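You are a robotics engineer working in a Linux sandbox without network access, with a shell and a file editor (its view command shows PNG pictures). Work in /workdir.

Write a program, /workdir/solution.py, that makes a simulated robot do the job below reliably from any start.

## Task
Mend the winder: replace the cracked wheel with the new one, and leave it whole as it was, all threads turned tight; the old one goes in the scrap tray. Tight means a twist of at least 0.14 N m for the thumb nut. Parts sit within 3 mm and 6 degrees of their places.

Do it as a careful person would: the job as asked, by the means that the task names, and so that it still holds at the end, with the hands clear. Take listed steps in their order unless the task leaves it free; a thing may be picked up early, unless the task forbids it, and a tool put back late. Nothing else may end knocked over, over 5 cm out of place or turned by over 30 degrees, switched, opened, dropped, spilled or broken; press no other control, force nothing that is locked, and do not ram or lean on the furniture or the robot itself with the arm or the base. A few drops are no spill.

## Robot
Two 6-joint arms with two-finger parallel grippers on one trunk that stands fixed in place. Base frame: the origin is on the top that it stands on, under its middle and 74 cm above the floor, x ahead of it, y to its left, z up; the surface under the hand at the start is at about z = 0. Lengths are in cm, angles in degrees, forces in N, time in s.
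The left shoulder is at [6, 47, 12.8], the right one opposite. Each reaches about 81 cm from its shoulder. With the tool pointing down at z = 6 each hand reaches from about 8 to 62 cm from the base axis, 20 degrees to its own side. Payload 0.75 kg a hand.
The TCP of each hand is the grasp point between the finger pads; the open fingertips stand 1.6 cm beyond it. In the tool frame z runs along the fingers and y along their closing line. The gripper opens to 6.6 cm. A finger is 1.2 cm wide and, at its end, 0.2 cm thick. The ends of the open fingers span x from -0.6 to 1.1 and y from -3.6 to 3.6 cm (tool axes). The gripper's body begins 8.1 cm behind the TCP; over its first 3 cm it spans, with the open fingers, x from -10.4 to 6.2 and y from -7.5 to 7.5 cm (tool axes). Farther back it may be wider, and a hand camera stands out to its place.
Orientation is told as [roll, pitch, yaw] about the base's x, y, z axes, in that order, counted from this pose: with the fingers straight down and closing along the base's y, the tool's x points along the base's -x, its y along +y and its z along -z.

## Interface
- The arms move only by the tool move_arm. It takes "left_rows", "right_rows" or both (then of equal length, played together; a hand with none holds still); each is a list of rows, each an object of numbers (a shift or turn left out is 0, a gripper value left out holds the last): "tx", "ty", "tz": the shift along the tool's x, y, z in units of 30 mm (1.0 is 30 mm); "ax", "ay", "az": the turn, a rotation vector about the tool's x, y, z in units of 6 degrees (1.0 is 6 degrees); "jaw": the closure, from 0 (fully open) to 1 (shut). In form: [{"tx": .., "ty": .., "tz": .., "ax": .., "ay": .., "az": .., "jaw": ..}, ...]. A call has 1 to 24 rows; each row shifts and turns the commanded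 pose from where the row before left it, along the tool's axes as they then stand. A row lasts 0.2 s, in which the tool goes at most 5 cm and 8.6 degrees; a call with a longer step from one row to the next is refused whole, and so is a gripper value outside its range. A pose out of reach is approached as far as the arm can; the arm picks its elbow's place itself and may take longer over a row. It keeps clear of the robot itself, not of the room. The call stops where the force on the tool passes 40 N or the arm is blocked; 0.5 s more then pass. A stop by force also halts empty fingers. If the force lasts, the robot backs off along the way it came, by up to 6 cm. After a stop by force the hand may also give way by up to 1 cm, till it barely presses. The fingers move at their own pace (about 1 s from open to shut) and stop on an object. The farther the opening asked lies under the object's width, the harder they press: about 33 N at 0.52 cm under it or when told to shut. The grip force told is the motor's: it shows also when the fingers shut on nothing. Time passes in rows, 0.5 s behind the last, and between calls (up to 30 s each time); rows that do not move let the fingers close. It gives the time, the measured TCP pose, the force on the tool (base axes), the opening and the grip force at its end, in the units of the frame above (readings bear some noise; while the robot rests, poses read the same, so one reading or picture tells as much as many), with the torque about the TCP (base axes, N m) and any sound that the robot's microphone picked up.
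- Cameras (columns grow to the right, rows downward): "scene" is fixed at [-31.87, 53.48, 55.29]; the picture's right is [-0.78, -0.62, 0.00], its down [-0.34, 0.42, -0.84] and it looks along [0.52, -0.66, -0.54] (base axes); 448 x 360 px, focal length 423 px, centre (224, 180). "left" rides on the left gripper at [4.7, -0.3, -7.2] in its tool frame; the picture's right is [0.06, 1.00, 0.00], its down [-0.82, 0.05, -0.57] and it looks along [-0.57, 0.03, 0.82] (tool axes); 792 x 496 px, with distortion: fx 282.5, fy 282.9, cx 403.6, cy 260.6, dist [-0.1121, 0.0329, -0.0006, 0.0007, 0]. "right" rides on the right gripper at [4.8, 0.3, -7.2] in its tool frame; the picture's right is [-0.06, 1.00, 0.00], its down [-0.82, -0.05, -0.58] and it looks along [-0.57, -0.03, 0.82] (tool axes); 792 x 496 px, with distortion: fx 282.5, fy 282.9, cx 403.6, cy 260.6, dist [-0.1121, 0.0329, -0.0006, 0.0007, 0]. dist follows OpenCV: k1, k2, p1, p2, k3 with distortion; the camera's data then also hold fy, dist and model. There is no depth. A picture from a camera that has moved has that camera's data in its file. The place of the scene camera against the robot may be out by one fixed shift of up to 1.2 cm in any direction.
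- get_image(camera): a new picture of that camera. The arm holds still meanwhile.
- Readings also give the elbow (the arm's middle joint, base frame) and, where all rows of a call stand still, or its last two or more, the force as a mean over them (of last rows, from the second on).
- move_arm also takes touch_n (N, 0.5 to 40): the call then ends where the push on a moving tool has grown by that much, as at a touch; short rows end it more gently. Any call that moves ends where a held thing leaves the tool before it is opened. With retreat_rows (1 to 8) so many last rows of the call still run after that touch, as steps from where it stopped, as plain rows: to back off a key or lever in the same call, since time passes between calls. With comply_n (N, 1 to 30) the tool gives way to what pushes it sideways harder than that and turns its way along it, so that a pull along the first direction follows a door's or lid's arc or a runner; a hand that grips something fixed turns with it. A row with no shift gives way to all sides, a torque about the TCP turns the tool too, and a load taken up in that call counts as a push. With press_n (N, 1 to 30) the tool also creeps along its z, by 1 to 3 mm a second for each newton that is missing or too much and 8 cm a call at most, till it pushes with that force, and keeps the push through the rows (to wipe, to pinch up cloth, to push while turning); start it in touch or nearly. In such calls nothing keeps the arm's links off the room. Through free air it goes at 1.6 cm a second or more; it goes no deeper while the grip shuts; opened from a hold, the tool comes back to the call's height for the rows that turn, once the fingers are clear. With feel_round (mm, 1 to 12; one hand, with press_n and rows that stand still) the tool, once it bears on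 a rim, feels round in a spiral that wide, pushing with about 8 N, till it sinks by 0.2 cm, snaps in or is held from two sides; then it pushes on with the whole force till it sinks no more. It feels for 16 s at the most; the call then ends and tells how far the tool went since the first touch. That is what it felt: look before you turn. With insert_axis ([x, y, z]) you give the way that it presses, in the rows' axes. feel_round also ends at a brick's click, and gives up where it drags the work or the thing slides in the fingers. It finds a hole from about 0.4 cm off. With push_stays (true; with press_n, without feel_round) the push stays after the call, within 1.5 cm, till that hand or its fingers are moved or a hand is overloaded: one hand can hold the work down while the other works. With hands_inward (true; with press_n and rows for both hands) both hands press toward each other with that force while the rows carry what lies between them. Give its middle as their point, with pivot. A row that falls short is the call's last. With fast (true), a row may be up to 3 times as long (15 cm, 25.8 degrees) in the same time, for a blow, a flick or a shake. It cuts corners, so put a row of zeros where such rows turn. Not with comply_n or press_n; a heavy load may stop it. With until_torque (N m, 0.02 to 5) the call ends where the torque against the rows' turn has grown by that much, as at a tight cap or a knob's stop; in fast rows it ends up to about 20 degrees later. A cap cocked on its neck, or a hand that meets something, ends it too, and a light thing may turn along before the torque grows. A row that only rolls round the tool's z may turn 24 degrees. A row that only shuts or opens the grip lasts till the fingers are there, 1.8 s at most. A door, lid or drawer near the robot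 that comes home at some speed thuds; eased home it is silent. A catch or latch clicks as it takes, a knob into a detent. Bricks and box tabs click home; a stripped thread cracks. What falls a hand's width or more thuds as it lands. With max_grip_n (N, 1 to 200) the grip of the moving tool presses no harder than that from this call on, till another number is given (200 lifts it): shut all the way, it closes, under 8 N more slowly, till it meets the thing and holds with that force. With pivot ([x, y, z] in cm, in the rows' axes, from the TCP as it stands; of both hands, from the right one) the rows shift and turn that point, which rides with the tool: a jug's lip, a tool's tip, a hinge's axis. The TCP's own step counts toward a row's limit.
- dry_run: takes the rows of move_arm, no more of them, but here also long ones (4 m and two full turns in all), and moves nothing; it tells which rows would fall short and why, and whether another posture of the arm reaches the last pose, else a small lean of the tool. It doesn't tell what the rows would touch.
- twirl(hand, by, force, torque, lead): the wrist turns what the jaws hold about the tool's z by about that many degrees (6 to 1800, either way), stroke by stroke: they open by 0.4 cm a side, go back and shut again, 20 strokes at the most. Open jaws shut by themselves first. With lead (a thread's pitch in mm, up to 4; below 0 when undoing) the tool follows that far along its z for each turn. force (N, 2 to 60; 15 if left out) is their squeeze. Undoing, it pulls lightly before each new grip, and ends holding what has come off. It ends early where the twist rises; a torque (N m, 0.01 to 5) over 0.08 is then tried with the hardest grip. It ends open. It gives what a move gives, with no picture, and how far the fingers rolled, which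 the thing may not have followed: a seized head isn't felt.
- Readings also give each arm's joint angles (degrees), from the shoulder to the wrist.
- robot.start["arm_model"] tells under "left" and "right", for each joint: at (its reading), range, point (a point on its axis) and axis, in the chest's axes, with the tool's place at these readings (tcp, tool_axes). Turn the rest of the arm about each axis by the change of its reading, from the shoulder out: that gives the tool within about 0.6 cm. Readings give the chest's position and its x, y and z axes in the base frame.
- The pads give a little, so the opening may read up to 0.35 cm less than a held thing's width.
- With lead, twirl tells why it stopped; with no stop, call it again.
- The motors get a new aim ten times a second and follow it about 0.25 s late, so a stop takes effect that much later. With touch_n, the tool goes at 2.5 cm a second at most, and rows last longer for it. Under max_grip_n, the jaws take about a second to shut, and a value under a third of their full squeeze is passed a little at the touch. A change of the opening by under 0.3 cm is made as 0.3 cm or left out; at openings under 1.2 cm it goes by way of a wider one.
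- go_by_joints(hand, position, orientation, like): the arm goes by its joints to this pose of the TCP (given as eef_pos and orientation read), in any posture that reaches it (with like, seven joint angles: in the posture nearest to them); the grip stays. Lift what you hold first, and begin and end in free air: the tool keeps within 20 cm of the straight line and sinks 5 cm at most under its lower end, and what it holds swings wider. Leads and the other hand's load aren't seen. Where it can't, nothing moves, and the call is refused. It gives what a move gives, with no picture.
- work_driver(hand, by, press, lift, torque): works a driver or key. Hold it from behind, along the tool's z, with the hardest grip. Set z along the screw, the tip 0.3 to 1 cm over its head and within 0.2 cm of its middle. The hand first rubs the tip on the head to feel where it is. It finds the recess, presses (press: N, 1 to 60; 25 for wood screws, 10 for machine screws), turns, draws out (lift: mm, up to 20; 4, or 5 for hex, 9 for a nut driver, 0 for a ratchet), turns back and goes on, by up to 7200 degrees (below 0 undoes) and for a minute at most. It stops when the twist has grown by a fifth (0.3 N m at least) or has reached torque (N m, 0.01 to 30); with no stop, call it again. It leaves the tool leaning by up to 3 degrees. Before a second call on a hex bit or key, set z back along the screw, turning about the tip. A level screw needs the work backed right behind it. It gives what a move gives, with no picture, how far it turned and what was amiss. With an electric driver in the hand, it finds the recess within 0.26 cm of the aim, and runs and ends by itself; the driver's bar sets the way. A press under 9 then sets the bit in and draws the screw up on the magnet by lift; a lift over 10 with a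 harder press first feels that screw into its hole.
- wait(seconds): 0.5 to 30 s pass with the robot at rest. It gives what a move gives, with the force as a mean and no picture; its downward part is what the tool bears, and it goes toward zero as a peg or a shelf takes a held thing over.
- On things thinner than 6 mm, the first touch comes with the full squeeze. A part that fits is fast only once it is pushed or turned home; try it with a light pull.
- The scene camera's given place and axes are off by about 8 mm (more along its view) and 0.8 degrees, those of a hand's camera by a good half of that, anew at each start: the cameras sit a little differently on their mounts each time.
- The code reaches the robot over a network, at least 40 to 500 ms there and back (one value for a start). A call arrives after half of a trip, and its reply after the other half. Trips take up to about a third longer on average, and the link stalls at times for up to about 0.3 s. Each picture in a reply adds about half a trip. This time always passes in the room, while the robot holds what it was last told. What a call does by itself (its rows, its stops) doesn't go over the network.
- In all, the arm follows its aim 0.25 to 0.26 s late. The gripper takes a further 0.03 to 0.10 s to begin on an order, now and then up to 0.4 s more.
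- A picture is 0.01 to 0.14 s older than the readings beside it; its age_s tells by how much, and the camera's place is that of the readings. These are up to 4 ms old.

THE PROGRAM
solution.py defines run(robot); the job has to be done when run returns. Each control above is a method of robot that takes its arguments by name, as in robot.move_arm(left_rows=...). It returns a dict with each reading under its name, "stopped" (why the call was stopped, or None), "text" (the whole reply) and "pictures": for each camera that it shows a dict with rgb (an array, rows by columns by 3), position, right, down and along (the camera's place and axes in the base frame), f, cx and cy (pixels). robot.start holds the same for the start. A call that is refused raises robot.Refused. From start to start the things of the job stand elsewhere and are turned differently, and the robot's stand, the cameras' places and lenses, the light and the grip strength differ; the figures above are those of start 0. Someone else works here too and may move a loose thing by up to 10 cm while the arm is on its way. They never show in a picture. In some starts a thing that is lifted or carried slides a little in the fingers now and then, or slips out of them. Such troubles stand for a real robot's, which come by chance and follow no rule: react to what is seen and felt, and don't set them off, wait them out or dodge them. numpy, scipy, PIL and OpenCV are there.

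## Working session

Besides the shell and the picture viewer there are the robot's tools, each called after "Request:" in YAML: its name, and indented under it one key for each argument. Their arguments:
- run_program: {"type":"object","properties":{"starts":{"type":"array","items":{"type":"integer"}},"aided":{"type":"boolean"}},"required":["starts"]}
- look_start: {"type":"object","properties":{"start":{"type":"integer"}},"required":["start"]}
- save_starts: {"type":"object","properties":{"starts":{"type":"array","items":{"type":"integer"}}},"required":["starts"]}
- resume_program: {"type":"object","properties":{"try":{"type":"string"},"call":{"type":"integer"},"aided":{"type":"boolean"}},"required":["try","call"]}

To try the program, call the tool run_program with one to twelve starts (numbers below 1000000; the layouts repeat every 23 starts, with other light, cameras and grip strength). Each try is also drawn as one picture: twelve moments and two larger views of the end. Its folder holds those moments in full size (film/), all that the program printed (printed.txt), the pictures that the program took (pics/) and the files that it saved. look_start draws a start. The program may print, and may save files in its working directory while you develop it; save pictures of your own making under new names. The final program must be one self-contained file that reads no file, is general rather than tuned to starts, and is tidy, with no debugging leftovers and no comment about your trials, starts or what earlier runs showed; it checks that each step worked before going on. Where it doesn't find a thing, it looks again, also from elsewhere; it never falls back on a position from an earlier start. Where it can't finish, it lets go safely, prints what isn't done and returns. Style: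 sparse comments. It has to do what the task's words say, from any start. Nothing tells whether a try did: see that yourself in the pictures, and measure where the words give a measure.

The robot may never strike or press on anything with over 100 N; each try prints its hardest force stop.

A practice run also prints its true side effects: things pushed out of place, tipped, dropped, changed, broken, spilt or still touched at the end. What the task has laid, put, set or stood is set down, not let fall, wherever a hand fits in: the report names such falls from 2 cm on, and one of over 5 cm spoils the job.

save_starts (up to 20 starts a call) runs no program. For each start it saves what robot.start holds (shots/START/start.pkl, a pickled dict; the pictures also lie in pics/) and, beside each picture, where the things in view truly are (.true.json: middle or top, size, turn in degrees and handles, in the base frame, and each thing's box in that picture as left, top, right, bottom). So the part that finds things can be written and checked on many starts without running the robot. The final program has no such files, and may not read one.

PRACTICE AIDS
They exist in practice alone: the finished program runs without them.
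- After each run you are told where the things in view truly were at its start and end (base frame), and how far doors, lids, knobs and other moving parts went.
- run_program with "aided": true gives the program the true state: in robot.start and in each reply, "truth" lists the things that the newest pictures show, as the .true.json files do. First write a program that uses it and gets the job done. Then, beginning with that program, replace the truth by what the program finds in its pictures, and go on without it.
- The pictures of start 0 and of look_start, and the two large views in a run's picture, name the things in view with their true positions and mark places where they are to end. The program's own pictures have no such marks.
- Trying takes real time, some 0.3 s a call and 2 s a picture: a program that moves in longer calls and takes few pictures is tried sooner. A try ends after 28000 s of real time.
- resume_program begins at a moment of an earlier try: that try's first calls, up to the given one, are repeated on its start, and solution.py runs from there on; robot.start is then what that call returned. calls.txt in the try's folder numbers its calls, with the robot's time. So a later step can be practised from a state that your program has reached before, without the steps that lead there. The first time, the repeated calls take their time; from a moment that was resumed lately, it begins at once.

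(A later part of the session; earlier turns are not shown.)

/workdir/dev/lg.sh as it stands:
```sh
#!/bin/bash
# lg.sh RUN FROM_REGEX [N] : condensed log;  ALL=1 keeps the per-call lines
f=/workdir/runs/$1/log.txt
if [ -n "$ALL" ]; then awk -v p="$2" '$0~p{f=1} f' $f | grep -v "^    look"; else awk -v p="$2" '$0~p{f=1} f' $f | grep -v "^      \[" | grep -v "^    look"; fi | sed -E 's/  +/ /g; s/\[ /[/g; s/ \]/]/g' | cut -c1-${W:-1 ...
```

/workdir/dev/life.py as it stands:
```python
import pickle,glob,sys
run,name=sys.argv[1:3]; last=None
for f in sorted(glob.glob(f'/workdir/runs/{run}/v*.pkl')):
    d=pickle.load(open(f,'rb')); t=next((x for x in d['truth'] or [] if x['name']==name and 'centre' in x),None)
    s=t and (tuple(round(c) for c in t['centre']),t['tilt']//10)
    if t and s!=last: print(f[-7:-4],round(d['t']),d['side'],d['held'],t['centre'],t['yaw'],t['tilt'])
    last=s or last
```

Request:
run_program:
  starts: [146,147,148,149]
  aided: true

```text
start 146: the program ran to its end; ended at 449 s after 179 calls; force stops 0; side effects: none; picture: runs/031_start146/film.png
truly, at the start (base frame, cm): bobbin winder middle [19.2, -1.9, 3.8], turned -92.0 degrees; new wheel middle [16.8, -27.9, 2.5], turned 121.0 degrees; bearing bridge middle [19.3, 1.1, 4.1], turned -92.0 degrees; crank middle [19.3, 1.6, 7.2], turned -92.0 degrees; thumb nut middle [19.3, 1.1, 7.0], turned -92.0 degrees; cracked wheel middle [19.3, 1.1, 3.5], turned -92.0 degrees; scrap tray top [8.6, 21.7, 0.4], turned -95.0 degrees; winder leaflet middle [40.8, 2.6, 13.3], turned -93.0 degrees; spare wheel board middle [17.1, -21.8, 1.0], turned -64.0 degrees; scrap tray middle [8.6, 21.7, 1.3], turned -95.0 degrees
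truly, at the end (base frame, cm): bobbin winder middle [19.2, -1.8, 3.8], turned -92.0 degrees; new wheel middle [16.8, -27.9, 2.5], turned 121.0 degrees; bearing bridge middle [19.3, 1.2, 4.1], turned -92.0 degrees; crank middle [20.7, 12.0, 1.3], turned 1.0 degrees; thumb nut middle [36.1, 37.6, 0.8], turned -34.0 degrees; cracked wheel middle [19.3, 1.2, 3.5], turned -92.0 degrees; scrap tray top [8.6, 21.7, 0.4], turned -95.0 degrees; winder leaflet middle [40.8, 2.6, 13.3], turned -93.0 degrees; spare wheel board middle [17.1, -21.8, 1.0], turned -64.0 degrees; scrap tray middle [8.6, 21.7, 1.3], turned -95.0 degrees
Trying again: the crank slipped out
Trying again: the crank is not where it was
Trying again: no arm can take the crank
Trying again: no arm can take the crank
Trying again: no arm can take the crank
Trying again: no arm can take the crank
Trying again: no arm can take the crank
Not done: the crank could not be brought to its place

start 147: the program ran to its end; ended at 835 s after 457 calls; force stops 0; side effects: none; picture: runs/031_start147/film.png
truly, at the start (base frame, cm): bobbin winder middle [15.2, -2.6, 3.8], turned 105.0 degrees; new wheel middle [0.2, 26.0, 2.4], turned -1.0 degrees; bearing bridge middle [16.0, -5.5, 4.1], turned 105.0 degrees; crank middle [16.1, -6.0, 7.2], turned 105.0 degrees; thumb nut middle [16.0, -5.5, 7.0], turned 105.0 degrees; cracked wheel middle [16.0, -5.5, 3.5], turned 105.0 degrees; spare wheel board middle [6.0, 20.8, 1.0], turned 84.0 degrees; scrap tray middle [6.1, -24.5, 1.3], turned 71.0 degrees
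truly, at the end (base frame, cm): bobbin winder middle [15.2, -2.7, 3.8], turned 105.0 degrees; new wheel middle [15.9, -5.5, 3.5], turned -8.0 degrees; bearing bridge middle [15.9, -5.6, 4.1], turned 105.0 degrees; crank middle [16.1, -6.1, 7.2], turned 104.0 degrees; thumb nut middle [16.6, -11.4, 2.8], turned 58.0 degrees; cracked wheel middle [6.0, -24.8, 2.1], turned 110.0 degrees; scrap tray middle [6.1, -24.5, 1.3], turned 71.0 degrees; spare wheel board middle [6.0, 20.8, 1.0], turned 84.0 degrees
Trying again: the thumb nut is not where it was
Trying again: no arm can take the thumb nut
Trying again: the thumb nut is not where it was
Trying again: no arm can take the thumb nut
Trying again: the thumb nut is not where it was
Trying again: no arm can take the thumb nut
Trying again: no arm can take the thumb nut
Not done: the thumb nut could not be brought to its place

start 148: the program ran to its end; ended at 1152 s after 580 calls; force stops 0; side effects: none; picture: runs/031_start148/film.png
truly, at the start (base frame, cm): bobbin winder middle [14.3, -0.4, 3.8], turned -80.0 degrees; new wheel middle [13.3, -28.0, 2.4], turned -59.0 degrees; bearing bridge middle [13.8, 2.5, 4.1], turned -80.0 degrees; crank middle [13.7, 3.0, 7.2], turned -80.0 degrees; thumb nut middle [13.8, 2.5, 7.0], turned -80.0 degrees; cracked wheel middle [13.8, 2.5, 3.5], turned -80.0 degrees; scrap tray top [21.7, 20.5, 0.4], turned -93.0 degrees; winder leaflet middle [46.0, 0.3, 13.3], turned -84.0 degrees; scrap tray middle [21.7, 20.5, 1.3], turned -93.0 degrees; spare wheel board middle [20.2, -30.9, 1.0], turned -81.0 degrees
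truly, at the end (base frame, cm): bobbin winder middle [14.2, 0.1, 3.8], turned -80.0 degrees; new wheel middle [13.7, 3.0, 3.5], turned -70.0 degrees; bearing bridge middle [13.6, 3.0, 4.1], turned -80.0 degrees; crank middle [13.6, 3.6, 7.2], turned -79.0 degrees; thumb nut middle [13.7, 3.0, 7.0], turned -130.0 degrees; cracked wheel middle [21.7, 20.6, 2.1], turned -59.0 degrees; scrap tray top [21.7, 20.5, 0.4], turned -93.0 degrees; spare wheel board middle [20.2, -30.9, 1.0], turned -81.0 degrees; scrap tray middle [21.7, 20.5, 1.3], turned -93.0 degrees; winder leaflet middle [46.0, 0.3, 13.3], turned -84.0 degrees; folded teal t-shirt middle [30.6, 72.6, 3.0], turned -89.0 degrees; folded teal t-shirt middle [31.2, 73.2, 1.0], turned -91.0 degrees
Trying again: the nut has moved
The winder is mended and the cracked wheel is in the scrap tray.

start 149: the program ran to its end; ended at 459 s after 270 calls; force stops 0; side effects: none; picture: runs/031_start149/film.png
truly, at the start (base frame, cm): bobbin winder middle [15.3, 0.5, 3.8], turned -86.0 degrees; new wheel middle [12.8, -21.0, 2.2], turned -130.0 degrees; bearing bridge middle [15.1, 3.5, 4.1], turned -86.0 degrees; crank middle [15.0, 4.0, 7.2], turned -86.0 degrees; thumb nut middle [15.1, 3.5, 7.0], turned -86.0 degrees; cracked wheel middle [15.1, 3.5, 3.5], turned -86.0 degrees; scrap tray top [16.4, 24.6, 0.4], turned -69.0 degrees; winder leaflet middle [40.0, -5.6, 13.3], turned -96.0 degrees; scrap tray middle [16.4, 24.6, 1.3], turned -69.0 degrees; spare wheel board middle [18.5, -27.4, 1.0], turned -121.0 degrees
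truly, at the end (base frame, cm): bobbin winder middle [15.2, 0.8, 3.8], turned -86.0 degrees; new wheel middle [12.8, -21.0, 2.2], turned -130.0 degrees; bearing bridge middle [42.5, 37.8, 0.5], turned -90.0 degrees; crank middle [29.2, 35.1, 1.9], turned -105.0 degrees; thumb nut middle [35.4, 30.2, 0.8], turned -107.0 degrees; cracked wheel middle [16.2, 24.5, 2.1], turned -89.0 degrees; scrap tray top [16.4, 24.6, 0.4], turned -69.0 degrees; spare wheel board middle [18.5, -27.4, 1.0], turned -121.0 degrees; scrap tray middle [16.4, 24.6, 1.3], turned -69.0 degrees; winder leaflet middle [40.0, -5.6, 13.3], turned -96.0 degrees
Trying again: the nut has moved
Trying again: the right arm was stopped: stopped in row 5 (right hand): the arm was blocked (upper arm on something outside); the commanded pose is now the measured one
Trying again: the right arm was stopped: stopped in row 2 (right hand): the arm was blocked (upper arm on something outside); the commanded pose is now the measured one
Trying again: the right arm was stopped: stopped in row 2 (right hand): the arm was blocked (upper arm on something outside); the commanded pose is now the measured one
Trying again: the right arm was stopped: stopped in row 2 (right hand): the arm was blocked (upper arm on something outside); the commanded pose is now the measured one
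Trying again: the right arm was stopped: stopped in row 2 (right hand): the arm was blocked (upper arm on something outside); the commanded pose is now the measured one
Trying again: the right arm was stopped: stopped in row 2 (right hand): the arm was blocked (upper arm on something outside); the commanded pose is now the measured one
Trying again: the right arm was stopped: stopped in row 2 (right hand): the arm was blocked (upper arm on something outside); the commanded pose is now the measured one
Not done: the new wheel could not be brought to its place
```

```bash
cd /workdir; for s in 146 147 148 149; do echo == $s; python3 dev/life.py 031_start$s 'thumb nut' | tail -7; done; ALL=1 W=140 sh dev/lg.sh 031_start148 'TURN_OVER' 75 | tail -42
```

```text
== 146
001 2 left None [19.3, 1.1, 7.0] -92.0 0
015 145 left None [19.3, 1.2, 7.5] -132.0 0
018 204 left thumb nut [19.2, 1.5, 9.9] -15.0 13
019 211 left thumb nut [34.0, 37.6, 6.0] -64.0 5
020 218 left None [34.0, 37.8, 0.8] -63.0 0
023 257 left None [36.1, 37.6, 0.8] -34.0 0
== 147
030 388 right None [26.8, -38.1, 0.8] 11.0 180
085 661 right thumb nut [26.9, -37.9, 6.8] 11.0 180
086 664 right thumb nut [16.9, -15.6, 15.2] 16.0 178
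087 666 right thumb nut [15.8, -5.4, 10.9] 15.0 178
088 668 right thumb nut [15.9, -5.6, 9.3] 16.0 178
090 676 right thumb nut [15.7, -5.9, 8.4] 16.0 178
091 679 right None [16.6, -11.4, 2.8] 58.0 90
== 148
033 440 left None [39.8, 34.6, 0.8] -107.0 0
078 693 left thumb nut [39.6, 34.6, 6.0] -107.0 0
079 697 left thumb nut [15.8, 12.7, 15.1] -107.0 2
080 700 left thumb nut [13.9, 2.8, 10.7] -107.0 3
081 705 left thumb nut [13.6, 3.3, 8.8] -107.0 2
083 714 left thumb nut [13.7, 3.0, 7.8] -106.0 0
097 908 left None [13.7, 3.0, 7.4] -70.0 0
== 149
001 2 left None [15.1, 3.5, 7.0] -86.0 0
022 214 left None [15.1, 3.5, 7.5] 107.0 0
031 341 left thumb nut [14.9, 4.1, 10.9] -34.0 1
032 347 left thumb nut [34.8, 30.2, 6.1] -107.0 2
033 354 left None [35.4, 30.2, 0.8] -107.0 0
 [463] r [14. 2.19 7.14] [0. 21.1 -56.7] F [0.6 1. 3.2] Mz -0.02 op 3.6 0.0 
 lower right 7.2 10.0 touched False dz 0.13 
 [464] r [14.11 2.08 7.06] [0.1 20.7 -56.4] F [0.8 3.2 0.9] Mz 0.07 op 3.6 0.1 
 [466] r [14.08 1.99 6.96] [-0.1 20.6 -56.8] F [-0.8 0.7 0.6] Mz -0.05 op 2.51 22.6 
 TAKE right crank t=466
 [468] r [14.19 1.85 11.9] [-0.1 20.1 -57.4] F [0.3 0.1 -5.6] Mz 0.04 op 2.51 23.0 
 in_hand 0.92/59 hold [0.23 -0. 1.85] [-9.2 -19.3 26.1] at w[0.19 0.07 10.24] [0.4 -1.2 -1.1] TRUEw [0.21 0.07 10.1] yaw -1 tilt 1
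 CARRY right t=468
 [471] r [24.23 -17.17 8.79] [-0.4 22.2 -95.1] F [4.7 7. -1.2] Mz -0.01 op 2.51 22.3 
 in_hand 0.89/56 hold [0.22 -0. 1.86] [-9.3 -19.5 26.4] at [24.3 -16.26 7.16] [-0.7 0.4 -119.7] TRUE [24.53 -15.98 7.1] yaw -119 tilt 2
 SET_DOWN right t=471
 [473] r [24.3 -17.4 5.53] [-0.2 21.7 -95.1] F [0.6 0.8 2.2] Mz 0.06 op 2.51 22.9 
 [477] r [24.45 -17.31 1.63] [0.1 21.7 -95.] F [1.5 0.6 -0.5] Mz 0.1 op 2.51 22.6 stopped in row 13 (right hand): the force on the tool chan
 lower right 2.1 6.0 touched True dz 1.49 [24.53 -16.42 -0.01] [-0. 0.1 -119.8]
 RELEASE right t=477
 [478] r [24.24 -17.33 1.68] [-0.3 21.6 -95.] F [-3.2 -0.6 1.8] Mz -0.01 op 4.61 0.0 
 [479] r [24.39 -17.35 1.84] [0. 21.5 -95.2] F [-1. -0.3 -4.4] Mz 0.09 op 4.61 0.2 
 [481] r [24.36 -17.34 4.99] [-0.2 21.3 -95.] F [-0.5 0.9 -5.] Mz 0.03 op 4.61 0.1 
 refit crank 0.96/90 True [24.5 -16.41 -0.18] [0. 0. -119.3] TRUE [24.83 -16.08 0.] yaw -119 tilt 0
TAKE_OFF bearing bridge t=481
 plan bearing bridge [0. 0. 0.2] ('left', array([-0. , 12. , 9.2])) 0.2s
 CLOSE_IN left bearing bridge t=481
 [483] r [24.33 -17.51 7.62] [-0.2 21.3 -95.4] F [0.7 0.1 -4.2] Mz 0.03 op 4.61 0.0 
 [487] r [26.95 -35.08 23.73] [0.5 10.5 0.2] F [-5.4 -1.8 -3.1] Mz -0.07 op 4.61 0.0 
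 [490] l [14.26 2.97 11.01] [1.2 11.6 9.4] F [-2.1 8.3 -1.1] Mz -0.12 op 4.9 0.0 
 [492] l [14.33 2.78 10.99] [0.9 11.6 9.4] F [0.6 -2.8 0.9] Mz 0.02 op 5.58 0.0 
 winder 0.96/152 True [13.67 2.68 -80.85] [-0. 0.5 -0.7 0.4 0.5 -0.9] TRUE [13.68 3.05] -80.0
 refit bearing bridge 0.85/91 True w[-0.01 -0.03 3.57] [0. 0. -0.3] TRUEw [0.06 0.01 3.6] yaw 0 tilt 0
 [494] l [14.17 2.77 8.01] [0.3 11.7 8.6] F [1. -2. 3.2] Mz 0.04 op 5.58 0.0 
 winder 0.92/136 True [13.67 2.62 -80.87] [-0.1 0.8 -1. 0.3 0.6 -0.9] TRUE [13.68 3.05] -80.0
 refit bearing bridge 0.87/91 True w[-0.01 -0.04 3.59] [0. 0. -0.2] TRUEw [0.06 0.01 3.6] yaw 0 tilt 0
 [498] l [14.17 2.62 5.26] [-0.1 11.9 8.6] F [0.4 -1.5 2.8] Mz -0.01 op 5.58 0.0 
 lower left 5.5 10.0 touched False dz -0.06 
 [499] l [14.2 2.62 5.2] [-0.1 12. 8.8] F [1.1 -1.7 7.] Mz -0.03 op 4.14 22.8 
 TAKE left bearing bridge t=499
 [501] l [14.23 2.81 11.7] [0.5 12. 9.1] F [0.7 0.8 -5.7] Mz -0.04 op 4.14 22.0 
 in_hand 0.86/80 hold [0.19 0.01 1.76] [-11.9 0.1 89.7] at w[-0.12 0.03 10.02] [-0.1 0.7 0.1] TRUEw [-0.14 0.05 10.1] yaw 0 tilt 1
 CARRY left t=501
 [505] l [26.62 35.65 7.7] [-1.5 11.7 -0.6] F [6.5 -2.8 -1.3] Mz 0.09 op 4.14 22.3 
 in_hand 0.90/86 hold [0.17 0.01 1.78] [-11.7 0.3 89.7] at [26.1 35.62 5.99] [0. -1.1 -90.] TRUE [25.7 35.9 5.9] yaw -90 tilt 2
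 SET_DOWN left t=505
 [507] l [26.5 35.96 5.44] [-0.6 12.2 -0.2] F [0.8 1.4 1.8] Mz -0.03 op 4.14 22.9 
```

```bash
cd /workdir; ALL=1 W=150 sh dev/lg.sh 031_start149 'PUT_ON new' 14; grep -h leaflet runs/031_start149/log.txt runs/029_start126/log.txt; W=150 sh dev/lg.sh 029_start126 'PUT_ON new' 4; echo; grep -B12 -A3 -m1 'nut has moved' runs/031_start149/log.txt | sed -E 's/  +/ /g' | cut -c1-160
```

```text
PUT_ON new wheel t=439
 plan new wheel [0. 0. 2.1] ('right', array([-4.2, 2.4, -0.4])) 0.5s
 CLOSE_IN right new wheel t=439
 [442] l [26.95 35.28 23.57] [-0. 10.9 0.1] F [-5. 1.7 -3.1] Mz 0.07 op 4.85 0.1 
 [443] r [19.34 -37.14 18.67] [-2. 11.1 -2.8] F [3.4 1.6 2.6] Mz 0.08 op 6.6 0.1 stopped in row 5 (right hand): the arm was blocked (upper arm on some
!! MISS in close_in : the right arm was stopped: stopped in row 5 (right hand): the arm was blocked (upper arm on something outside); the commanded po
RECOVER t=443
 [444] r [19.32 -37.13 18.62] [-2.1 11.1 -3.] F [3.5 2. 3.4] Mz 0.09 op 6.6 0.0 hardest press of base, trunk or arm so far: 133 N stops so far: 1
PUT_ON new wheel t=444
 plan new wheel [0. 0. 2.1] ('right', array([-4.2, 2.4, -0.4])) 0.5s
 CLOSE_IN right new wheel t=444
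 [445] r [18.92 -38.04 17.44] [-4.5 11.6 -3.4] F [2.1 -2. -3.7] Mz 0.04 op 6.6 0.0 stopped in row 2 (right hand): the arm was blocked (upper arm on so
!! MISS in close_in : the right arm was stopped: stopped in row 2 (right hand): the arm was blocked (upper arm on something outside); the commanded po
RECOVER t=445
  leaflet 0.73 [38.73 -5.    0.  ] [  0.   0. -93.] rooms [9.0, 5.0]
  leaflet 0.77 [39.56 -6.    0.  ] [  0.   0. -93.] rooms [9.0, 8.5]
PUT_ON new wheel t=452
 plan new wheel ('right', array([-4.4, 2.2, -0.5])) 0.2s
 CLOSE_IN right new wheel t=452
 refit new wheel 0.98/172 True [12.59 -21.41 0.42] [-3.3 -6.2 0.3] TRUE [12.8 -21. -0.1] yaw -130 tilt 7

 lower left 2.3 6.0 touched True dz 1.59 [35.25 29.85 0.09] [ 0.2 0.1 -160.2]
 RELEASE left t=351
 [352] l [35.79 29.82 1.92] [-0.1 19.1 -3.9] F [ 1. -1.5 0.1] Mz 0.03 op 4.9 0.0 
 [354] l [35.65 29.85 5.35] [ 0. 19.4 -3.9] F [-0.2 0.3 -4.7] Mz -0.02 op 4.9 0.0 
 look 33 left
 refit thumb nut 0.94/58 True [35.21 29.83 0.17] [ 0. 0. -160.2] TRUE [35.4 30.2 0. ] yaw -107 tilt 0
 CLOSE_IN left thumb nut t=354
 [355] l [35.62 29.98 7.65] [ 0.3 19.6 -3.8] F [-0.7 0.1 -4.5] Mz -0.11 op 4.9 0.1 
 [356] l [36.38 29.75 7.54] [-0. 43.9 0.3] F [-8.9 3.5 0.1] Mz -0.11 op 4.9 0.2 
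 [357] l [36.37 29.72 7.54] [ 0.2 44.2 0.5] F [-8.8 2.8 0.4] Mz -0.03 op 3.89 0.1 
 look 34 left
 refit thumb nut 0.93/54 True [35.18 29.8 0.05] [ 0. 0. -160.2] TRUE [35.4 30.2 0. ] yaw -107 tilt 0
!! MISS in turn_over : the nut has moved 0.93/54
RECOVER t=357
 [358] l [36.4 29.7 7.54] [ 0.1 44.2 0.4] F [-5.1 1.6 1.1] Mz -0.1 op 4.9 0.0 
TAKE_OFF crank t=358
```

```bash
cd /workdir; ALL=1 W=130 sh dev/lg.sh 031_start146 'TURN_OVER' 52 | tail -38 | grep -v '^ *$'; W=150 sh dev/lg.sh 031_start147 'PUT_ON thumb' 30 | grep 'in_hand\|lower\|REL' | tail -5
```

```text
 [219] l [34.02 37.1 7.84] [4.4 -8.6 1.5] F [0.2 0.1 -4.2] Mz 0.08 op 4.8 0.1 
 [221] l [36.09 37.27 7.5] [-0.2 44.2 -0.2] F [-8.5 2. 1.1] Mz 0.02 op 4.8 0.1 
 [222] l [36.13 37.27 7.51] [-0.4 44.3 -0.4] F [-6.7 2.3 1.3] Mz 0.05 op 3.8 0.1 
 refit thumb nut 0.89/57 True [34.57 37.27 0.13] [0. 0. -140.] TRUE [34. 37.8 0.] yaw -63 tilt 0
 [223] l [35.81 37.29 4.5] [0. 43.7 0.3] F [2.4 -0.7 2.8] Mz 0.05 op 3.8 0.2 
 refit thumb nut 0.94/60 True [34.59 37.34 0.17] [0. 0. -140.] TRUE [34. 37.8 0.] yaw -63 tilt 0
 [224] l [35.62 37.32 4.63] [-0. 44.3 -0.] F [5.3 -2.3 -2.9] Mz 0.15 op 3.8 0.2 
 [227] l [35.83 37.37 1.83] [-0.1 43.7 -0.3] F [3.5 -0.6 2.3] Mz 0.12 op 3.8 0.2 
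 lower left 2.1 10.0 touched False dz -0.09 
 [227] l [35.72 37.32 1.9] [-0.2 44.1 -0.2] F [5.2 -0.9 -3.4] Mz -0.12 op 3.8 0.1 
 [229] l [35.69 37.32 1.91] [0.1 44. 0.3] F [9.3 -1.4 0.6] Mz -0.02 op 2.7 21.9 
 [232] l [33.94 37.32 5.18] [-0.4 -32.2 0.8] F [6.3 -1.6 -1.2] Mz -0.01 op 2.7 22.5 
 [233] l [33.89 37.25 3.79] [0.3 -32. -0.6] F [0.6 -2.1 2.3] Mz 0.04 op 2.67 21.9 
 [234] l [33.95 37.36 2.98] [0.4 -32. -0.2] F [2.6 0.2 -2.5] Mz -0.01 op 2.67 22.0 stopped in row 4 (left hand): the force on the 
 [235] l [34.05 37.28 2.92] [0.1 -32.3 -0.2] F [1.1 0.6 -1.] Mz -0.07 op 2.7 23.0 stopped in row 2 (left hand): the force on the t
 lower left 2.9 6.0 touched True dz 1.54 
 [236] l [34.04 37.42 2.94] [0.4 -32.2 -0.1] F [1.7 2.1 -0.3] Mz -0.11 op 4.9 0.1 
 [240] l [35.29 37.39 3.18] [-0.2 44.4 -0.4] F [-7.7 0.8 1.6] Mz 0.03 op 4.9 0.1 
 [241] l [35.51 37.43 3.42] [0.1 44.5 -0.1] F [1.3 -0.9 -4.2] Mz -0.06 op 4.9 0.1 
 [242] l [35.53 37.36 2.28] [0. 44. 0.2] F [1.5 -0.7 3.3] Mz -0.01 op 4.9 0.1 
 [243] l [35.53 37.36 2.15] [-0.2 44. -0.1] F [1.8 -1.2 3.1] Mz 0.02 op 2.42 22.5 
 [246] l [34.24 37.42 4.86] [0.1 -32.5 0.4] F [6. -0.9 -1.2] Mz 0.02 op 2.42 23.1 
 [247] l [34.05 37.35 4.25] [0.2 -31.7 -0.6] F [1.4 -1.4 1.5] Mz 0.09 op 2.42 23.5 
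 [248] l [34.04 37.5 4.66] [-0. -32.3 0.1] F [-0.8 0.7 -5.] Mz 0.0 op 2.42 22.5 
 [249] l [33.99 37.36 4.27] [0.1 -31.5 -0.2] F [-6.9 1.5 -0.9] Mz 0.09 op 2.42 23.1 
 [250] l [34.24 37.27 3.54] [0.1 -31.9 -0.2] F [2. -1.8 2.3] Mz 0.04 op 2.42 23.1 
 [252] l [34.44 37.26 2.16] [-0.1 -32. 0.5] F [1.9 0.4 -1.] Mz -0.05 op 2.42 22.8 stopped in row 6 (left hand): the force on the t
 lower left 2.6 6.0 touched True dz 1.03 
 [253] l [34.42 37.02 2.26] [-0.1 -32.1 -0.1] F [1.1 -1. 1.5] Mz -0.07 op 4.83 0.1 
 [254] l [34.2 36.99 5.72] [-0.3 -32. -0.2] F [-0.5 0.5 -4.9] Mz 0.01 op 4.83 0.0 
FIND thumb nut t=254
 [255] l [34.04 36.94 7.65] [-0.5 -31.9 -0.6] F [-1.5 -0.9 -5.] Mz 0.02 op 4.83 0.0 
 [257] l [38.11 38.01 23.52] [0.3 10.9 0.1] F [-7. 1.6 -3.7] Mz 0.08 op 4.83 0.1 
 search thumb nut 20.0 0.83/48 0.38/26 0.34/23 0.28/19 True [36.46 37.22 0.73] [0. 0. 0.] TRUE [36.1 37.6 0.] yaw -34 tilt 0
TAKE_OFF crank t=257
 plan crank [0. 0. 0.25] ('left', array([0. , 0. , -80.6])) 0.1s
 CLOSE_IN left crank t=257
 [262] l [20. 0.9 11.1] [1. 1.3 -80.2] F [-2.5 10.5 -2.4] Mz 0.13 op 4.83 0.0 
 in_hand 0.74/38 hold [-0.09 -0.02 2.07] [0.3 -7.8 -0.1] at w[0. -0.03 8.27] [0.3 0.3 -99.9] TRUEw [0.02 0.07 8.5] yaw -89 tilt 178
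 in_hand 0.77/40 hold [-0.11 -0.02 2.08] [0.3 -8.2 -0.1] at w[-0.03 0.02 8.26] [0.1 -0.4 -100.] TRUEw [0.04 0.17 8.5] yaw -89 tilt 179
 lower right 9.3 7.0 touched True dz 1.10 w[-0.26 0.25 7.31] [-0.4 0.3 -99.9]
 in_hand 0.71/37 hold [-0.1 -0.02 2.07] [0.3 -7.9 -0.1] at w[-0.26 0.26 7.32] [-0.4 0.6 -99.9] TRUEw [-0.22 0.35 7.6] yaw -89 tilt 178
 RELEASE right t=676
```

```bash
cd /workdir; wc -l src/*.py; ls dev runs | tail -80 | tr '\n' ' '; cat src/a_head.py src/d_arm.py
```

```text
   66 src/a_head.py
  292 src/b_edges.py
  107 src/c_shapes.py
  192 src/d_arm.py
  152 src/e_site.py
  174 src/f_plan.py
  111 src/g_eyes.py
  515 src/h_job.py
 1609 total
018_start13 018_start14 018_start15 018_start16 018_start17 018_start18 018_start19 018_start20 018_start21 018_start22 018_start32 019_start0 019_start2 020_start0 021_start14 021_start2 021_start20 021_start4 021_start8 021_start9 022_start100 022_start101 022_start102 022_start103 022_start104 022_start105 022_start106 022_start107 022_start108 022_start109 022_start110 022_start111 023_start112 023_start113 023_start114 023_start115 023_start116 023_start117 023_start118 023_start119 023_start120 023_start121 023_start122 023_start123 024_start7 025_start7 026_start117 027_start117 028_start112 028_start116 028_start117 028_start119 028_start120 028_start122 029_start124 029_start125 029_start126 029_start127 029_start128 029_start129 029_start130 029_start131 029_start132 029_start133 029_start134 029_start135 030_start136 030_start137 030_start138 030_start139 030_start140 030_start141 030_start142 030_start143 030_start144 030_start145 031_start146 031_start147 031_start148 031_start149 """Replace the bobbin winder's cracked wheel, guided by the hand cameras."""
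import copy
from collections import Counter
from itertools import cycle, product

import cv2
import numpy as np
from scipy.spatial.transform import Rotation

rad, deg, norm, inv = np.radians, np.degrees, np.linalg.norm, np.linalg.inv
DOWN = np.diag([-1.0, 1.0, -1.0])
UP = np.array([0.0, 0.0, 1.0])


def first(pair):
    return pair[0]


def rot(v):
    return Rotation.from_rotvec(v).as_matrix()


def rvec(R):
    return Rotation.from_matrix(R).as_rotvec()


def pose(R=np.eye(3), p=(0, 0, 0)):
    T = np.eye(4)
    T[:3, :3], T[:3, 3] = R, p
    return T


def flat(x=0.0, y=0.0, z=0.0, yaw=0.0):
    return pose(rot(UP * rad(yaw)), (x, y, z))


def yaw_of(T):
    return deg(np.arctan2(T[1, 0], T[0, 0]))


def tilt_of(T):
    return deg(np.arccos(np.clip(T[2, 2], -1, 1)))


def wrap(angle, period=360):
    return (angle + period / 2) % period - period / 2


def apply(T, X):
    return np.asarray(X, float) @ T[:3, :3].T + T[:3, 3]


def diff(A, B):
    return np.r_[B[:3, 3] - A[:3, 3], rvec(B[:3, :3] @ A[:3, :3].T)]


def nudge(T, d):
    return pose(rot(d[3:]) @ T[:3, :3], T[:3, 3] + d[:3])


def shifted(T, d):
    return pose(T[:3, :3], T[:3, 3] + d)


def raised(T, height):
    return shifted(T, UP * height)


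# ---------------------------------------------------------------- the arms

JOINTS = [0, 1, 3, 4, 5, 6]
SLACK = rad([0.27, 0.72, 0.42, 0.2, 0.22, 0.35])
SWING_LIMIT = rad(76.0)
WRIST = (0, 0, -20)
OPEN = 6.6
LEAST_ROOM = 5.0
FINGERTIPS = np.array([(x, y, 1.6) for x in (-1, 1) for y in (-4, 0, 4)])
UNDERSIDE = np.array([(x, y, -5.5) for x in (-3.5, 3.5) for y in (-7.5, 0, 7.5)]
                     + [(x, y, z) for x, z in ((-10.4, -9.3), (6.2, -6.5)) for y in (-2.3, 2.3)])
ROW = ('tx', 'ty', 'tz', 'ax', 'ay', 'az')


class Arm:
    """One arm. T is the true tool pose: the readings, corrected by joint offsets that the camera measures."""

    def __init__(self, robot, side):
        self.robot, self.side, self.sign = robot, side, 1 if side == 'left' else -1
        model, chest = robot.start['arm_model'][side], np.array(robot.start['chest position'])
        self.q = self.zero = rad(model['at'])[JOINTS]
        self.limits = rad(model['range'])[JOINTS]
        self.points = np.array(model['point'])[JOINTS] + chest
        self.axes = np.array(model['axis'])[JOINTS]
        self.axes /= norm(self.axes, axis=1)[:, None]
        self.home = pose(Rotation.from_matrix(np.array(model['tool_axes']).T).as_matrix(), model['tcp'] + chest)
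        right, along = np.array([0.06 * self.sign, 0.9982, 0]), np.array([-0.574, 0.0345 * self.sign, 0.818])
        self.mount = pose(Rotation.from_matrix(np.c_[right, np.cross(along, right), along]).as_matrix(),
                          (4.745, -0.28 * self.sign, -7.175))
        self.offset = np.zeros(6)
        self.held, self.hold = None, None
        self.room, self.mishaps = LEAST_ROOM, []
        self.read(robot.start)
        self.aim = self.q.copy()

    def chain(self, q):
        """Tool pose and Jacobian at joint angles q."""
        G, axes, points = np.eye(4), [], []
        for axis, point, R in zip(self.axes, self.points, rot(self.axes * (q - self.zero)[:, None])):
            axes.append(G[:3, :3] @ axis)
            points.append(apply(G, point))
            G = G @ pose(R, point - R @ point)
        T, axes = G @ self.home, np.array(axes)
        return T, np.r_[np.cross(axes, T[:3, 3] - np.array(points)).T, axes.T]

    def solve(self, T, q):
        for _ in range(40):
            F, J = self.chain(q)
            step = np.linalg.solve(J, diff(F, T))
            q = q + step * min(1, 0.4 / max(abs(step).max(), 1e-9))
            if abs(step).max() < 1e-4:
                break
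        return q

    def read(self, reply):
        side = self.side
        turn = Rotation.from_euler('xyz', reply[side + '_orientation'], degrees=True).as_matrix()
        self.q = self.solve(pose(turn @ DOWN, reply[side + '_eef_pos']), rad(reply[side + '_joint angles'])[JOINTS])
        self.force, self.torque = np.array(reply[side + '_ft_force']), np.array(reply[side + '_wrist_torque'])
        self.opening, self.squeeze = reply[side + '_opening'], reply[side + '_grip_force']
        self.reply = reply

    @property
    def T(self):
        return self.chain(self.q + self.offset)[0]

    def hull(self):
        return self.held.hull(self.hold) if self.held else FINGERTIPS

    def load(self):
        return [(self.held.shape, self.T @ self.hold)] if self.held else []

    def swing(self, T):
        wrist = apply(T, WRIST) - self.points[1]
        return np.arctan2(-self.sign * wrist[1], wrist[0])

    def heading(self, T, R):
        """The yaw of the attitude R, counted from the middle of the wrist's range at T."""
        middle = -self.sign * deg(self.swing(T))
        return middle + wrap(yaw_of(R @ DOWN) - middle)

    def stretch(self, T):
        return norm(apply(T, WRIST) - self.points[1])

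    def reaches(self, T, margin):
        """Whether the tool can be at T with a margin, clear of the arm's foot, the upper arm leaning outward by room at most."""
        swing = self.swing(T)
        roll = wrap(deg(swing) + self.sign * yaw_of(T @ pose(DOWN)))
        if not 19 < self.stretch(T) < 59 or swing - self.offset[0] > SWING_LIMIT - rad(margin) or abs(roll) > 160:
            return False
        q = self.solve(T, np.r_[swing, rad([0, 80, 0, 100, roll])])
        inside = (abs(q - self.offset - self.limits.mean(1)) < np.diff(self.limits)[:, 0] / 2 - rad(3)).all()
        outward = -30 * np.sin(q[1]) * np.sin(q[0])
        if not (inside and q[4] > rad(15) and abs(q[3]) < rad(80) and outward < self.room - 0.7 * margin):
            return False
        X = apply(self.chain(q - self.offset)[0], np.r_[UNDERSIDE, FINGERTIPS]) - self.points[0]
        return (norm(X[:, :2], axis=1) + np.maximum(0, X[:, 2] - 0.5)).min() > 11.4 + 0.5 * margin

    def route(self, start, goal, step):
        """Poses on a straight line from start to goal, rolling the way that the wrist allows."""
        ends = []
        for T in (start, goal):
            tilt = np.cross(T[:3, 2], UP)
            tilt *= np.arccos(min(1, -T[2, 2])) / max(norm(tilt), 1e-9)
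            ends.append(np.r_[T[:3, 3], tilt, rad(self.heading(T, rot(-tilt) @ T[:3, :3]))])
        d = ends[1] - ends[0]
        n = int(max(1, np.ceil(norm(d[:3]) / step), np.ceil(deg(norm(d[3:])) / 7)))
        return [pose(rot(v[3:6]) @ rot(UP * v[6]) @ DOWN, v[:3]) for v in np.linspace(ends[0], ends[1], n + 1)[1:]]

    def rows(self, aims):
        rows, last = [], self.chain(self.aim)[0]
        for aim in aims:
            T = self.chain(aim)[0]
            step = inv(last) @ T
            rows.append(dict(zip(ROW, map(float, np.r_[step[:3, 3] / 3, deg(rvec(step[:3, :3])) / 6]))))
            last = T
        return rows

    def send(self, rows, **options):
        self.read(self.robot.move_arm(**{self.side + '_rows': rows}, **options))
        return bool(self.reply['stopped']) or 'out of reach' in self.reply['text']

    def follow(self, poses, free=True, **options):
        """Go through true poses, leading each joint by its frictional slack. False if the move was cut short."""
        q, aims, lead = self.q, [self.aim], np.zeros(6)
        for T in poses:
            before, q = q, self.solve(T, q + self.offset) - self.offset
            lead = np.clip(lead + (q - before) / rad(0.12), -1, 1)
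            aim = q + lead * SLACK
            d = diff(self.chain(aims[-1])[0], self.chain(aim)[0])
            n = 1 + int(max(norm(d[:3]) / 4.7, deg(norm(d[3:])) / 8.3))
            aims += list(np.linspace(aims[-1], aim, n + 1)[1:])
        aims = aims[1:]
        for k in range(0, len(aims), 24):
            if self.send(self.rows(aims[k:k + 24]), **options):
                self.aim = self.q.copy()
                return False
            self.aim = aims[k:k + 24][-1]
        if free:
            lag = self.aim - self.q
            miss = np.where(abs(lead) == 1, lag - lead * SLACK, lag - np.clip(lag, -SLACK, SLACK))
            self.aim = self.aim - 0.5 * miss - 0.5 * (miss - np.clip(miss, -rad(0.4), rad(0.4)))
        return True

    def move(self, T, step=3.0, **options):
        return self.follow(self.route(self.T, T, step), **options)

    def lift(self, height, step=1.0, **options):
        return self.move(raised(self.T, height), step, **options)

    def roll(self, angle, **options):
        """Turn the wrist alone, counter-clockwise seen from above."""
        n = min(24, 1 + int(abs(angle) / 7))
        stopped = self.send([dict(az=-angle / n / 6)] * n, **options)
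        self.aim = self.q.copy() if stopped else self.aim + np.eye(6)[5] * self.sign * rad(angle)
        return not stopped

    def settle(self, T, within=0.07, tries=6, point=(0, 0, 0)):
        for _ in range(tries):
            e = apply(T, point) - apply(self.T, point)
            if norm(e * (1, 1, 0.5)) < within and deg(norm(diff(self.T, T)[3:])) < 1:
                return True
            self.move(T)
        return False

    def jaws(self, opening, newtons=200):
        self.send([dict(jaw=float(np.clip(1 - opening / OPEN, 0, 1)))], max_grip_n=newtons)

    def look(self):
        view = View(self.robot.get_image(camera=self.side)['pictures'][self.side], self.T @ self.mount)
        mask_fingers(view, self.T, self.opening)
        view.arm, view.q = self, self.q
        return view

    def camera(self, q):
        return self.chain(q + self.offset)[0] @ self.mount

    def calibrate(self, pic):
        """Find the camera's true mount from the outline of the fingers."""
        view, shape, cov = View(pic, self.mount), finger_shape(self.opening), spread(0.6, 0.6, self.mount[:3, 3])
        guesses = [pose(p=self.mount[:3, :3] @ (a, b, c)) for a in (-0.4, 0.4) for b in (-0.4, 0.4) for c in (-1, 0, 1)]
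        best = max((fit_shape(view, shape, T, cov, (), (24, 16, 10, 6, 4, 2, 2), np.eye(4)) for T in guesses), key=lambda f: f.count)
        if best.support > 0.6:
            self.mount = inv(best.T) @ self.mount
        return best.support > 0.6


def hand(point, yaw, lean=0.0, side=0.0):
    """Tool pose with the fingers down and closing across the direction yaw; the wrist leans toward yaw."""
    return pose(rot(UP * rad(yaw)) @ rot((0, rad(lean), 0)) @ rot((rad(side), 0, 0)) @ DOWN, point)
```

```bash
cd /workdir; cat src/f_plan.py
```

```text
# ---------------------------------------------------------------- planning

HOVER = 2.7
TIP = np.array([0.0, 0.0, 1.6])
LEANS = (0, 3, 6, 9, 12, 15, 18, 21, 25, -10, 29, 33, 37, 41, 45, -20, -30, 55, 65, 75)


class Miss(Exception):
    """A step has not worked."""


def ensure(ok, trouble):
    if not ok:
        raise Miss(trouble)


def spins(T):
    return [(0, T @ flat(yaw=yaw)) for yaw in range(0, 360, 10)]


def apart(A, B):
    return norm(A[:2, 3] - B[:2, 3])


class Handle:
    """Where a part can be taken: the fingertips go to point and close across width, at one of these turns."""

    def __init__(self, point, width, turns=range(0, 360, 20), pad=0.2):
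        self.point, self.width, self.turns, self.pad = np.array(point), width, turns, pad
        self.gap = width + np.clip(0.42 * width, 1.1, 1.5)

    def grip(self, turn, lean):
        """Tool pose in the part's frame."""
        return hand(self.point, turn, lean) @ pose(p=-TIP - (self.pad, 0, 0))

    def fingers(self):
        """Points that fill the open fingers, in the tool's frame."""
        return np.array([(x, s * (self.gap / 2 + y), 1.6 - h) for h in range(4) for s in (-1, 1)
                         for x in np.linspace(-0.3 - 0.37 * h, 0.75 + 0.2 * h, 4) for y in np.linspace(-0.2, 0.45 + 0.45 * h, 4)])


class Part:
    """A loose thing. Its frame is on its axis at its underside; it looks the same after a turn by period.

    On the winder it goes on at the height entry, slides down to rest and ends at seat.
    Its first handle is the one to work with; the others serve to fetch it from an awkward place.
    """

    def __init__(self, name, shape, radius, period=0, handles=(), seat=0.0, rest=None, entry=AXLE_TOP):
        self.name, self.shape, self.radius, self.period = name, shape, radius, period
        self.seat, self.rest, self.entry = seat, rest or seat, entry
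        self.handles, self.handle = handles, handles and handles[0]
        self.T, self.seen = None, False
        self.sidesteps = cycle([(0, 0), (5, 5), (0, 0), (5, -5)])

    def hull(self, hold):
        """The lowest points of the fingers and of the part in their hold, in the tool's frame."""
        return np.vstack([FINGERTIPS, apply(hold, self.shape.P[::5]), apply(hold, self.shape.P[::5] * (1, 1, 0))])

    def alike(self, T):
        return [(0, T)] if self.period else spins(T)

    def footprint(self):
        return np.r_[self.shape.P[::4], np.c_[circle(self.handles[0].gap / 2 + 0.5, n=8)[0], np.zeros(8)]]

    def resting(self, tilt, floor=0.0):
        """The part's pose when it is tilted by this rotation vector (degrees) and its lowest point is at the height floor."""
        R = rot(rad(tilt))
        return pose(R, UP * (floor - (np.r_[self.shape.P, self.shape.P * (1, 1, 0)] @ R[2]).min()))

    def attitudes(self, floor, tilts=(0,)):
        ways = np.c_[circle(1, n=12)[1], np.zeros(12)] if any(tilts) else [UP]
        return [flat(yaw=yaw) @ self.resting(way * tilt, floor)
                for tilt in tilts for way in ways for yaw in np.arange(0, self.period or 1, 7.5)]

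    def sides(self, floor):
        tilts = (90, -90, 105, -105) if self.period else (90,)
        return [flat(yaw=yaw) @ self.resting((tilt, 0, 0), floor) for tilt in tilts for yaw in np.arange(0, 360, 7.5)]


def blocked(solids, X, way):
    """Which points X meet one of the solids when they are shifted by way."""
    hit = np.zeros(len(X), bool)
    for shape, T in solids:
        hit |= shape.hides(apply(inv(T), X + way), apply(inv(T), X))
    return hit


def effort(site, arm, T, hull, margin=1.5, bound=np.inf):
    """How awkward it is to work at T and straight above it; infinite if the arm can't, or if it is beyond bound."""
    cost = 0.03 * abs(wrap(yaw_of(T @ pose(DOWN)))) + 0.15 * tilt_of(T @ pose(DOWN))
    cost += 8 * sum(apart(T, U) < 3 and norm(diff(T, U)[3:]) < rad(15) for U in arm.mishaps)
    if cost > bound:
        return np.inf
    top = site.aloft(T, hull, HOVER)
    room = min(site.clearance([T, top]), site.headroom(T) + 1)
    cost += 2 * max(0, arm.stretch(top) - 54) + 3 * max(0, 4 - room)
    return cost if cost < bound and room > 1.5 and arm.reaches(T, margin) and arm.reaches(top, margin) else np.inf


def easiest(site, arm, part, G, places, margin=1.5, bound=np.inf):
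    """The effort for the easiest of these places of the part in the grip G, and that place."""
    hull, best = part.hull(inv(G)), (np.inf, None)
    for cost, T in places:
        best = min(best, (cost + effort(site, arm, T @ G, hull, margin, min(bound, best[0]) - cost), T), key=first)
    return best


def plan_grip(site, part, T, goals, solids):
    """The arm and the grip that best take the part from T to one of goals(arm), with the fingers clear of the solids."""
    best, places, fingers = (np.inf, None, None), {arm: goals(arm) for arm in site.arms}, part.handle.fingers()
    for lean, turn in product(LEANS, part.handle.turns):
        G, sources = part.handle.grip(turn, lean), None
        for arm in site.arms:
            cost = max(0.2 * lean, -0.5 * lean) + 0.05 * abs(wrap(turn, 90))
            least = min(map(first, places[arm]), default=np.inf)
            if cost + least < best[0]:
                sources = sources or [(6 * blocked(solids, apply(U @ G, fingers), -9 * (U @ G)[:3, 2]).sum() ** 0.5, U)
                                      for _, U in part.alike(T)]
                there, source = easiest(site, arm, part, G, sources, bound=best[0] - cost - least)
                if there < np.inf:
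                    cost += there + easiest(site, arm, part, G, places[arm], bound=best[0] - cost - there)[0]
                    best = min(best, (cost, arm, inv(T) @ source @ G), key=first)
    return best[1:]


def plan_strokes(site, nut):
    """The arm, lean and range of yaw that give the longest strokes on the nut."""
    best, centre = (0, None), site.W[:3, 3] + UP * nut.seat
    for lean in (0, 6, 9, 12, 15, 18, 21):
        for arm in site.arms:
            G = nut.handle.grip(0, lean)
            if best[0] > 180:
                break
            yaws = -arm.sign * deg(arm.swing(flat(*centre) @ G)) + np.arange(-155, 156, 5)
            run = []
            for yaw in yaws:
                T = flat(*centre, yaw) @ G
                run = run[-56:] + [yaw] if effort(site, arm, T, nut.hull(inv(G))) < np.inf else []
                if len(run) > 6:
                    worth = run[-1] - run[0] - 3 * lean - 30 * max(0, arm.stretch(T) - 52)
                    best = max(best, (worth, arm, lean, run[0], run[-1]), key=first)
    ensure(best[1], 'no arm can turn the nut')
    return best[1:]


def plan_path(site, arm, start, goal):
    """Tool poses from start to goal that keep within reach and clear of the leaflet."""
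    direct, hull = arm.route(start, goal, 3.5), arm.hull()
    middle, options = direct[len(direct) // 2], []
    for x, y in ((0, 0), (-4, 4), (4, 0), (-8, 8), (8, 0), (-12, 12)):
        via = shifted(middle, (x, y * arm.sign, 0))
        poses = arm.route(start, via, 3.5) + arm.route(via, goal, 3.5) if x else direct
        poses = [site.aloft(T, hull) for T in poses]
        reached, room = all(arm.reaches(T, 0.3) for T in poses[:-1]), site.clearance(poses, hull)
        if reached and room >= min(3, site.clearance([start, goal], hull) - 0.5):
            return poses
        options.append((reached and room > 1, room, poses))
    return max(options, key=lambda o: o[:2])[2]


def lookout(site, arm, point):
    """A tool pose from which the point is seen from well above, clear of the fingers."""
    for height, lean in ((24, 10), (24, 16), (24, 22), (19, 22), (19, 30), (16, 38), (22, 0), (18, -12)):
        T = hand((0, 0, height), 0, lean)
        eye, ray = apply(T, arm.mount[:3, 3]), T[:3, :3] @ (-0.17, 0, 0.98)
        spot = np.r_[point[:2], 0] - eye + ray * eye[2] / ray[2]
        for forward in (0, 4):
            U = shifted(T, spot + (forward, 0, 0))
            if arm.reaches(U, 1.5) and site.clearance([U]) > 2:
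                return U
    return None
```

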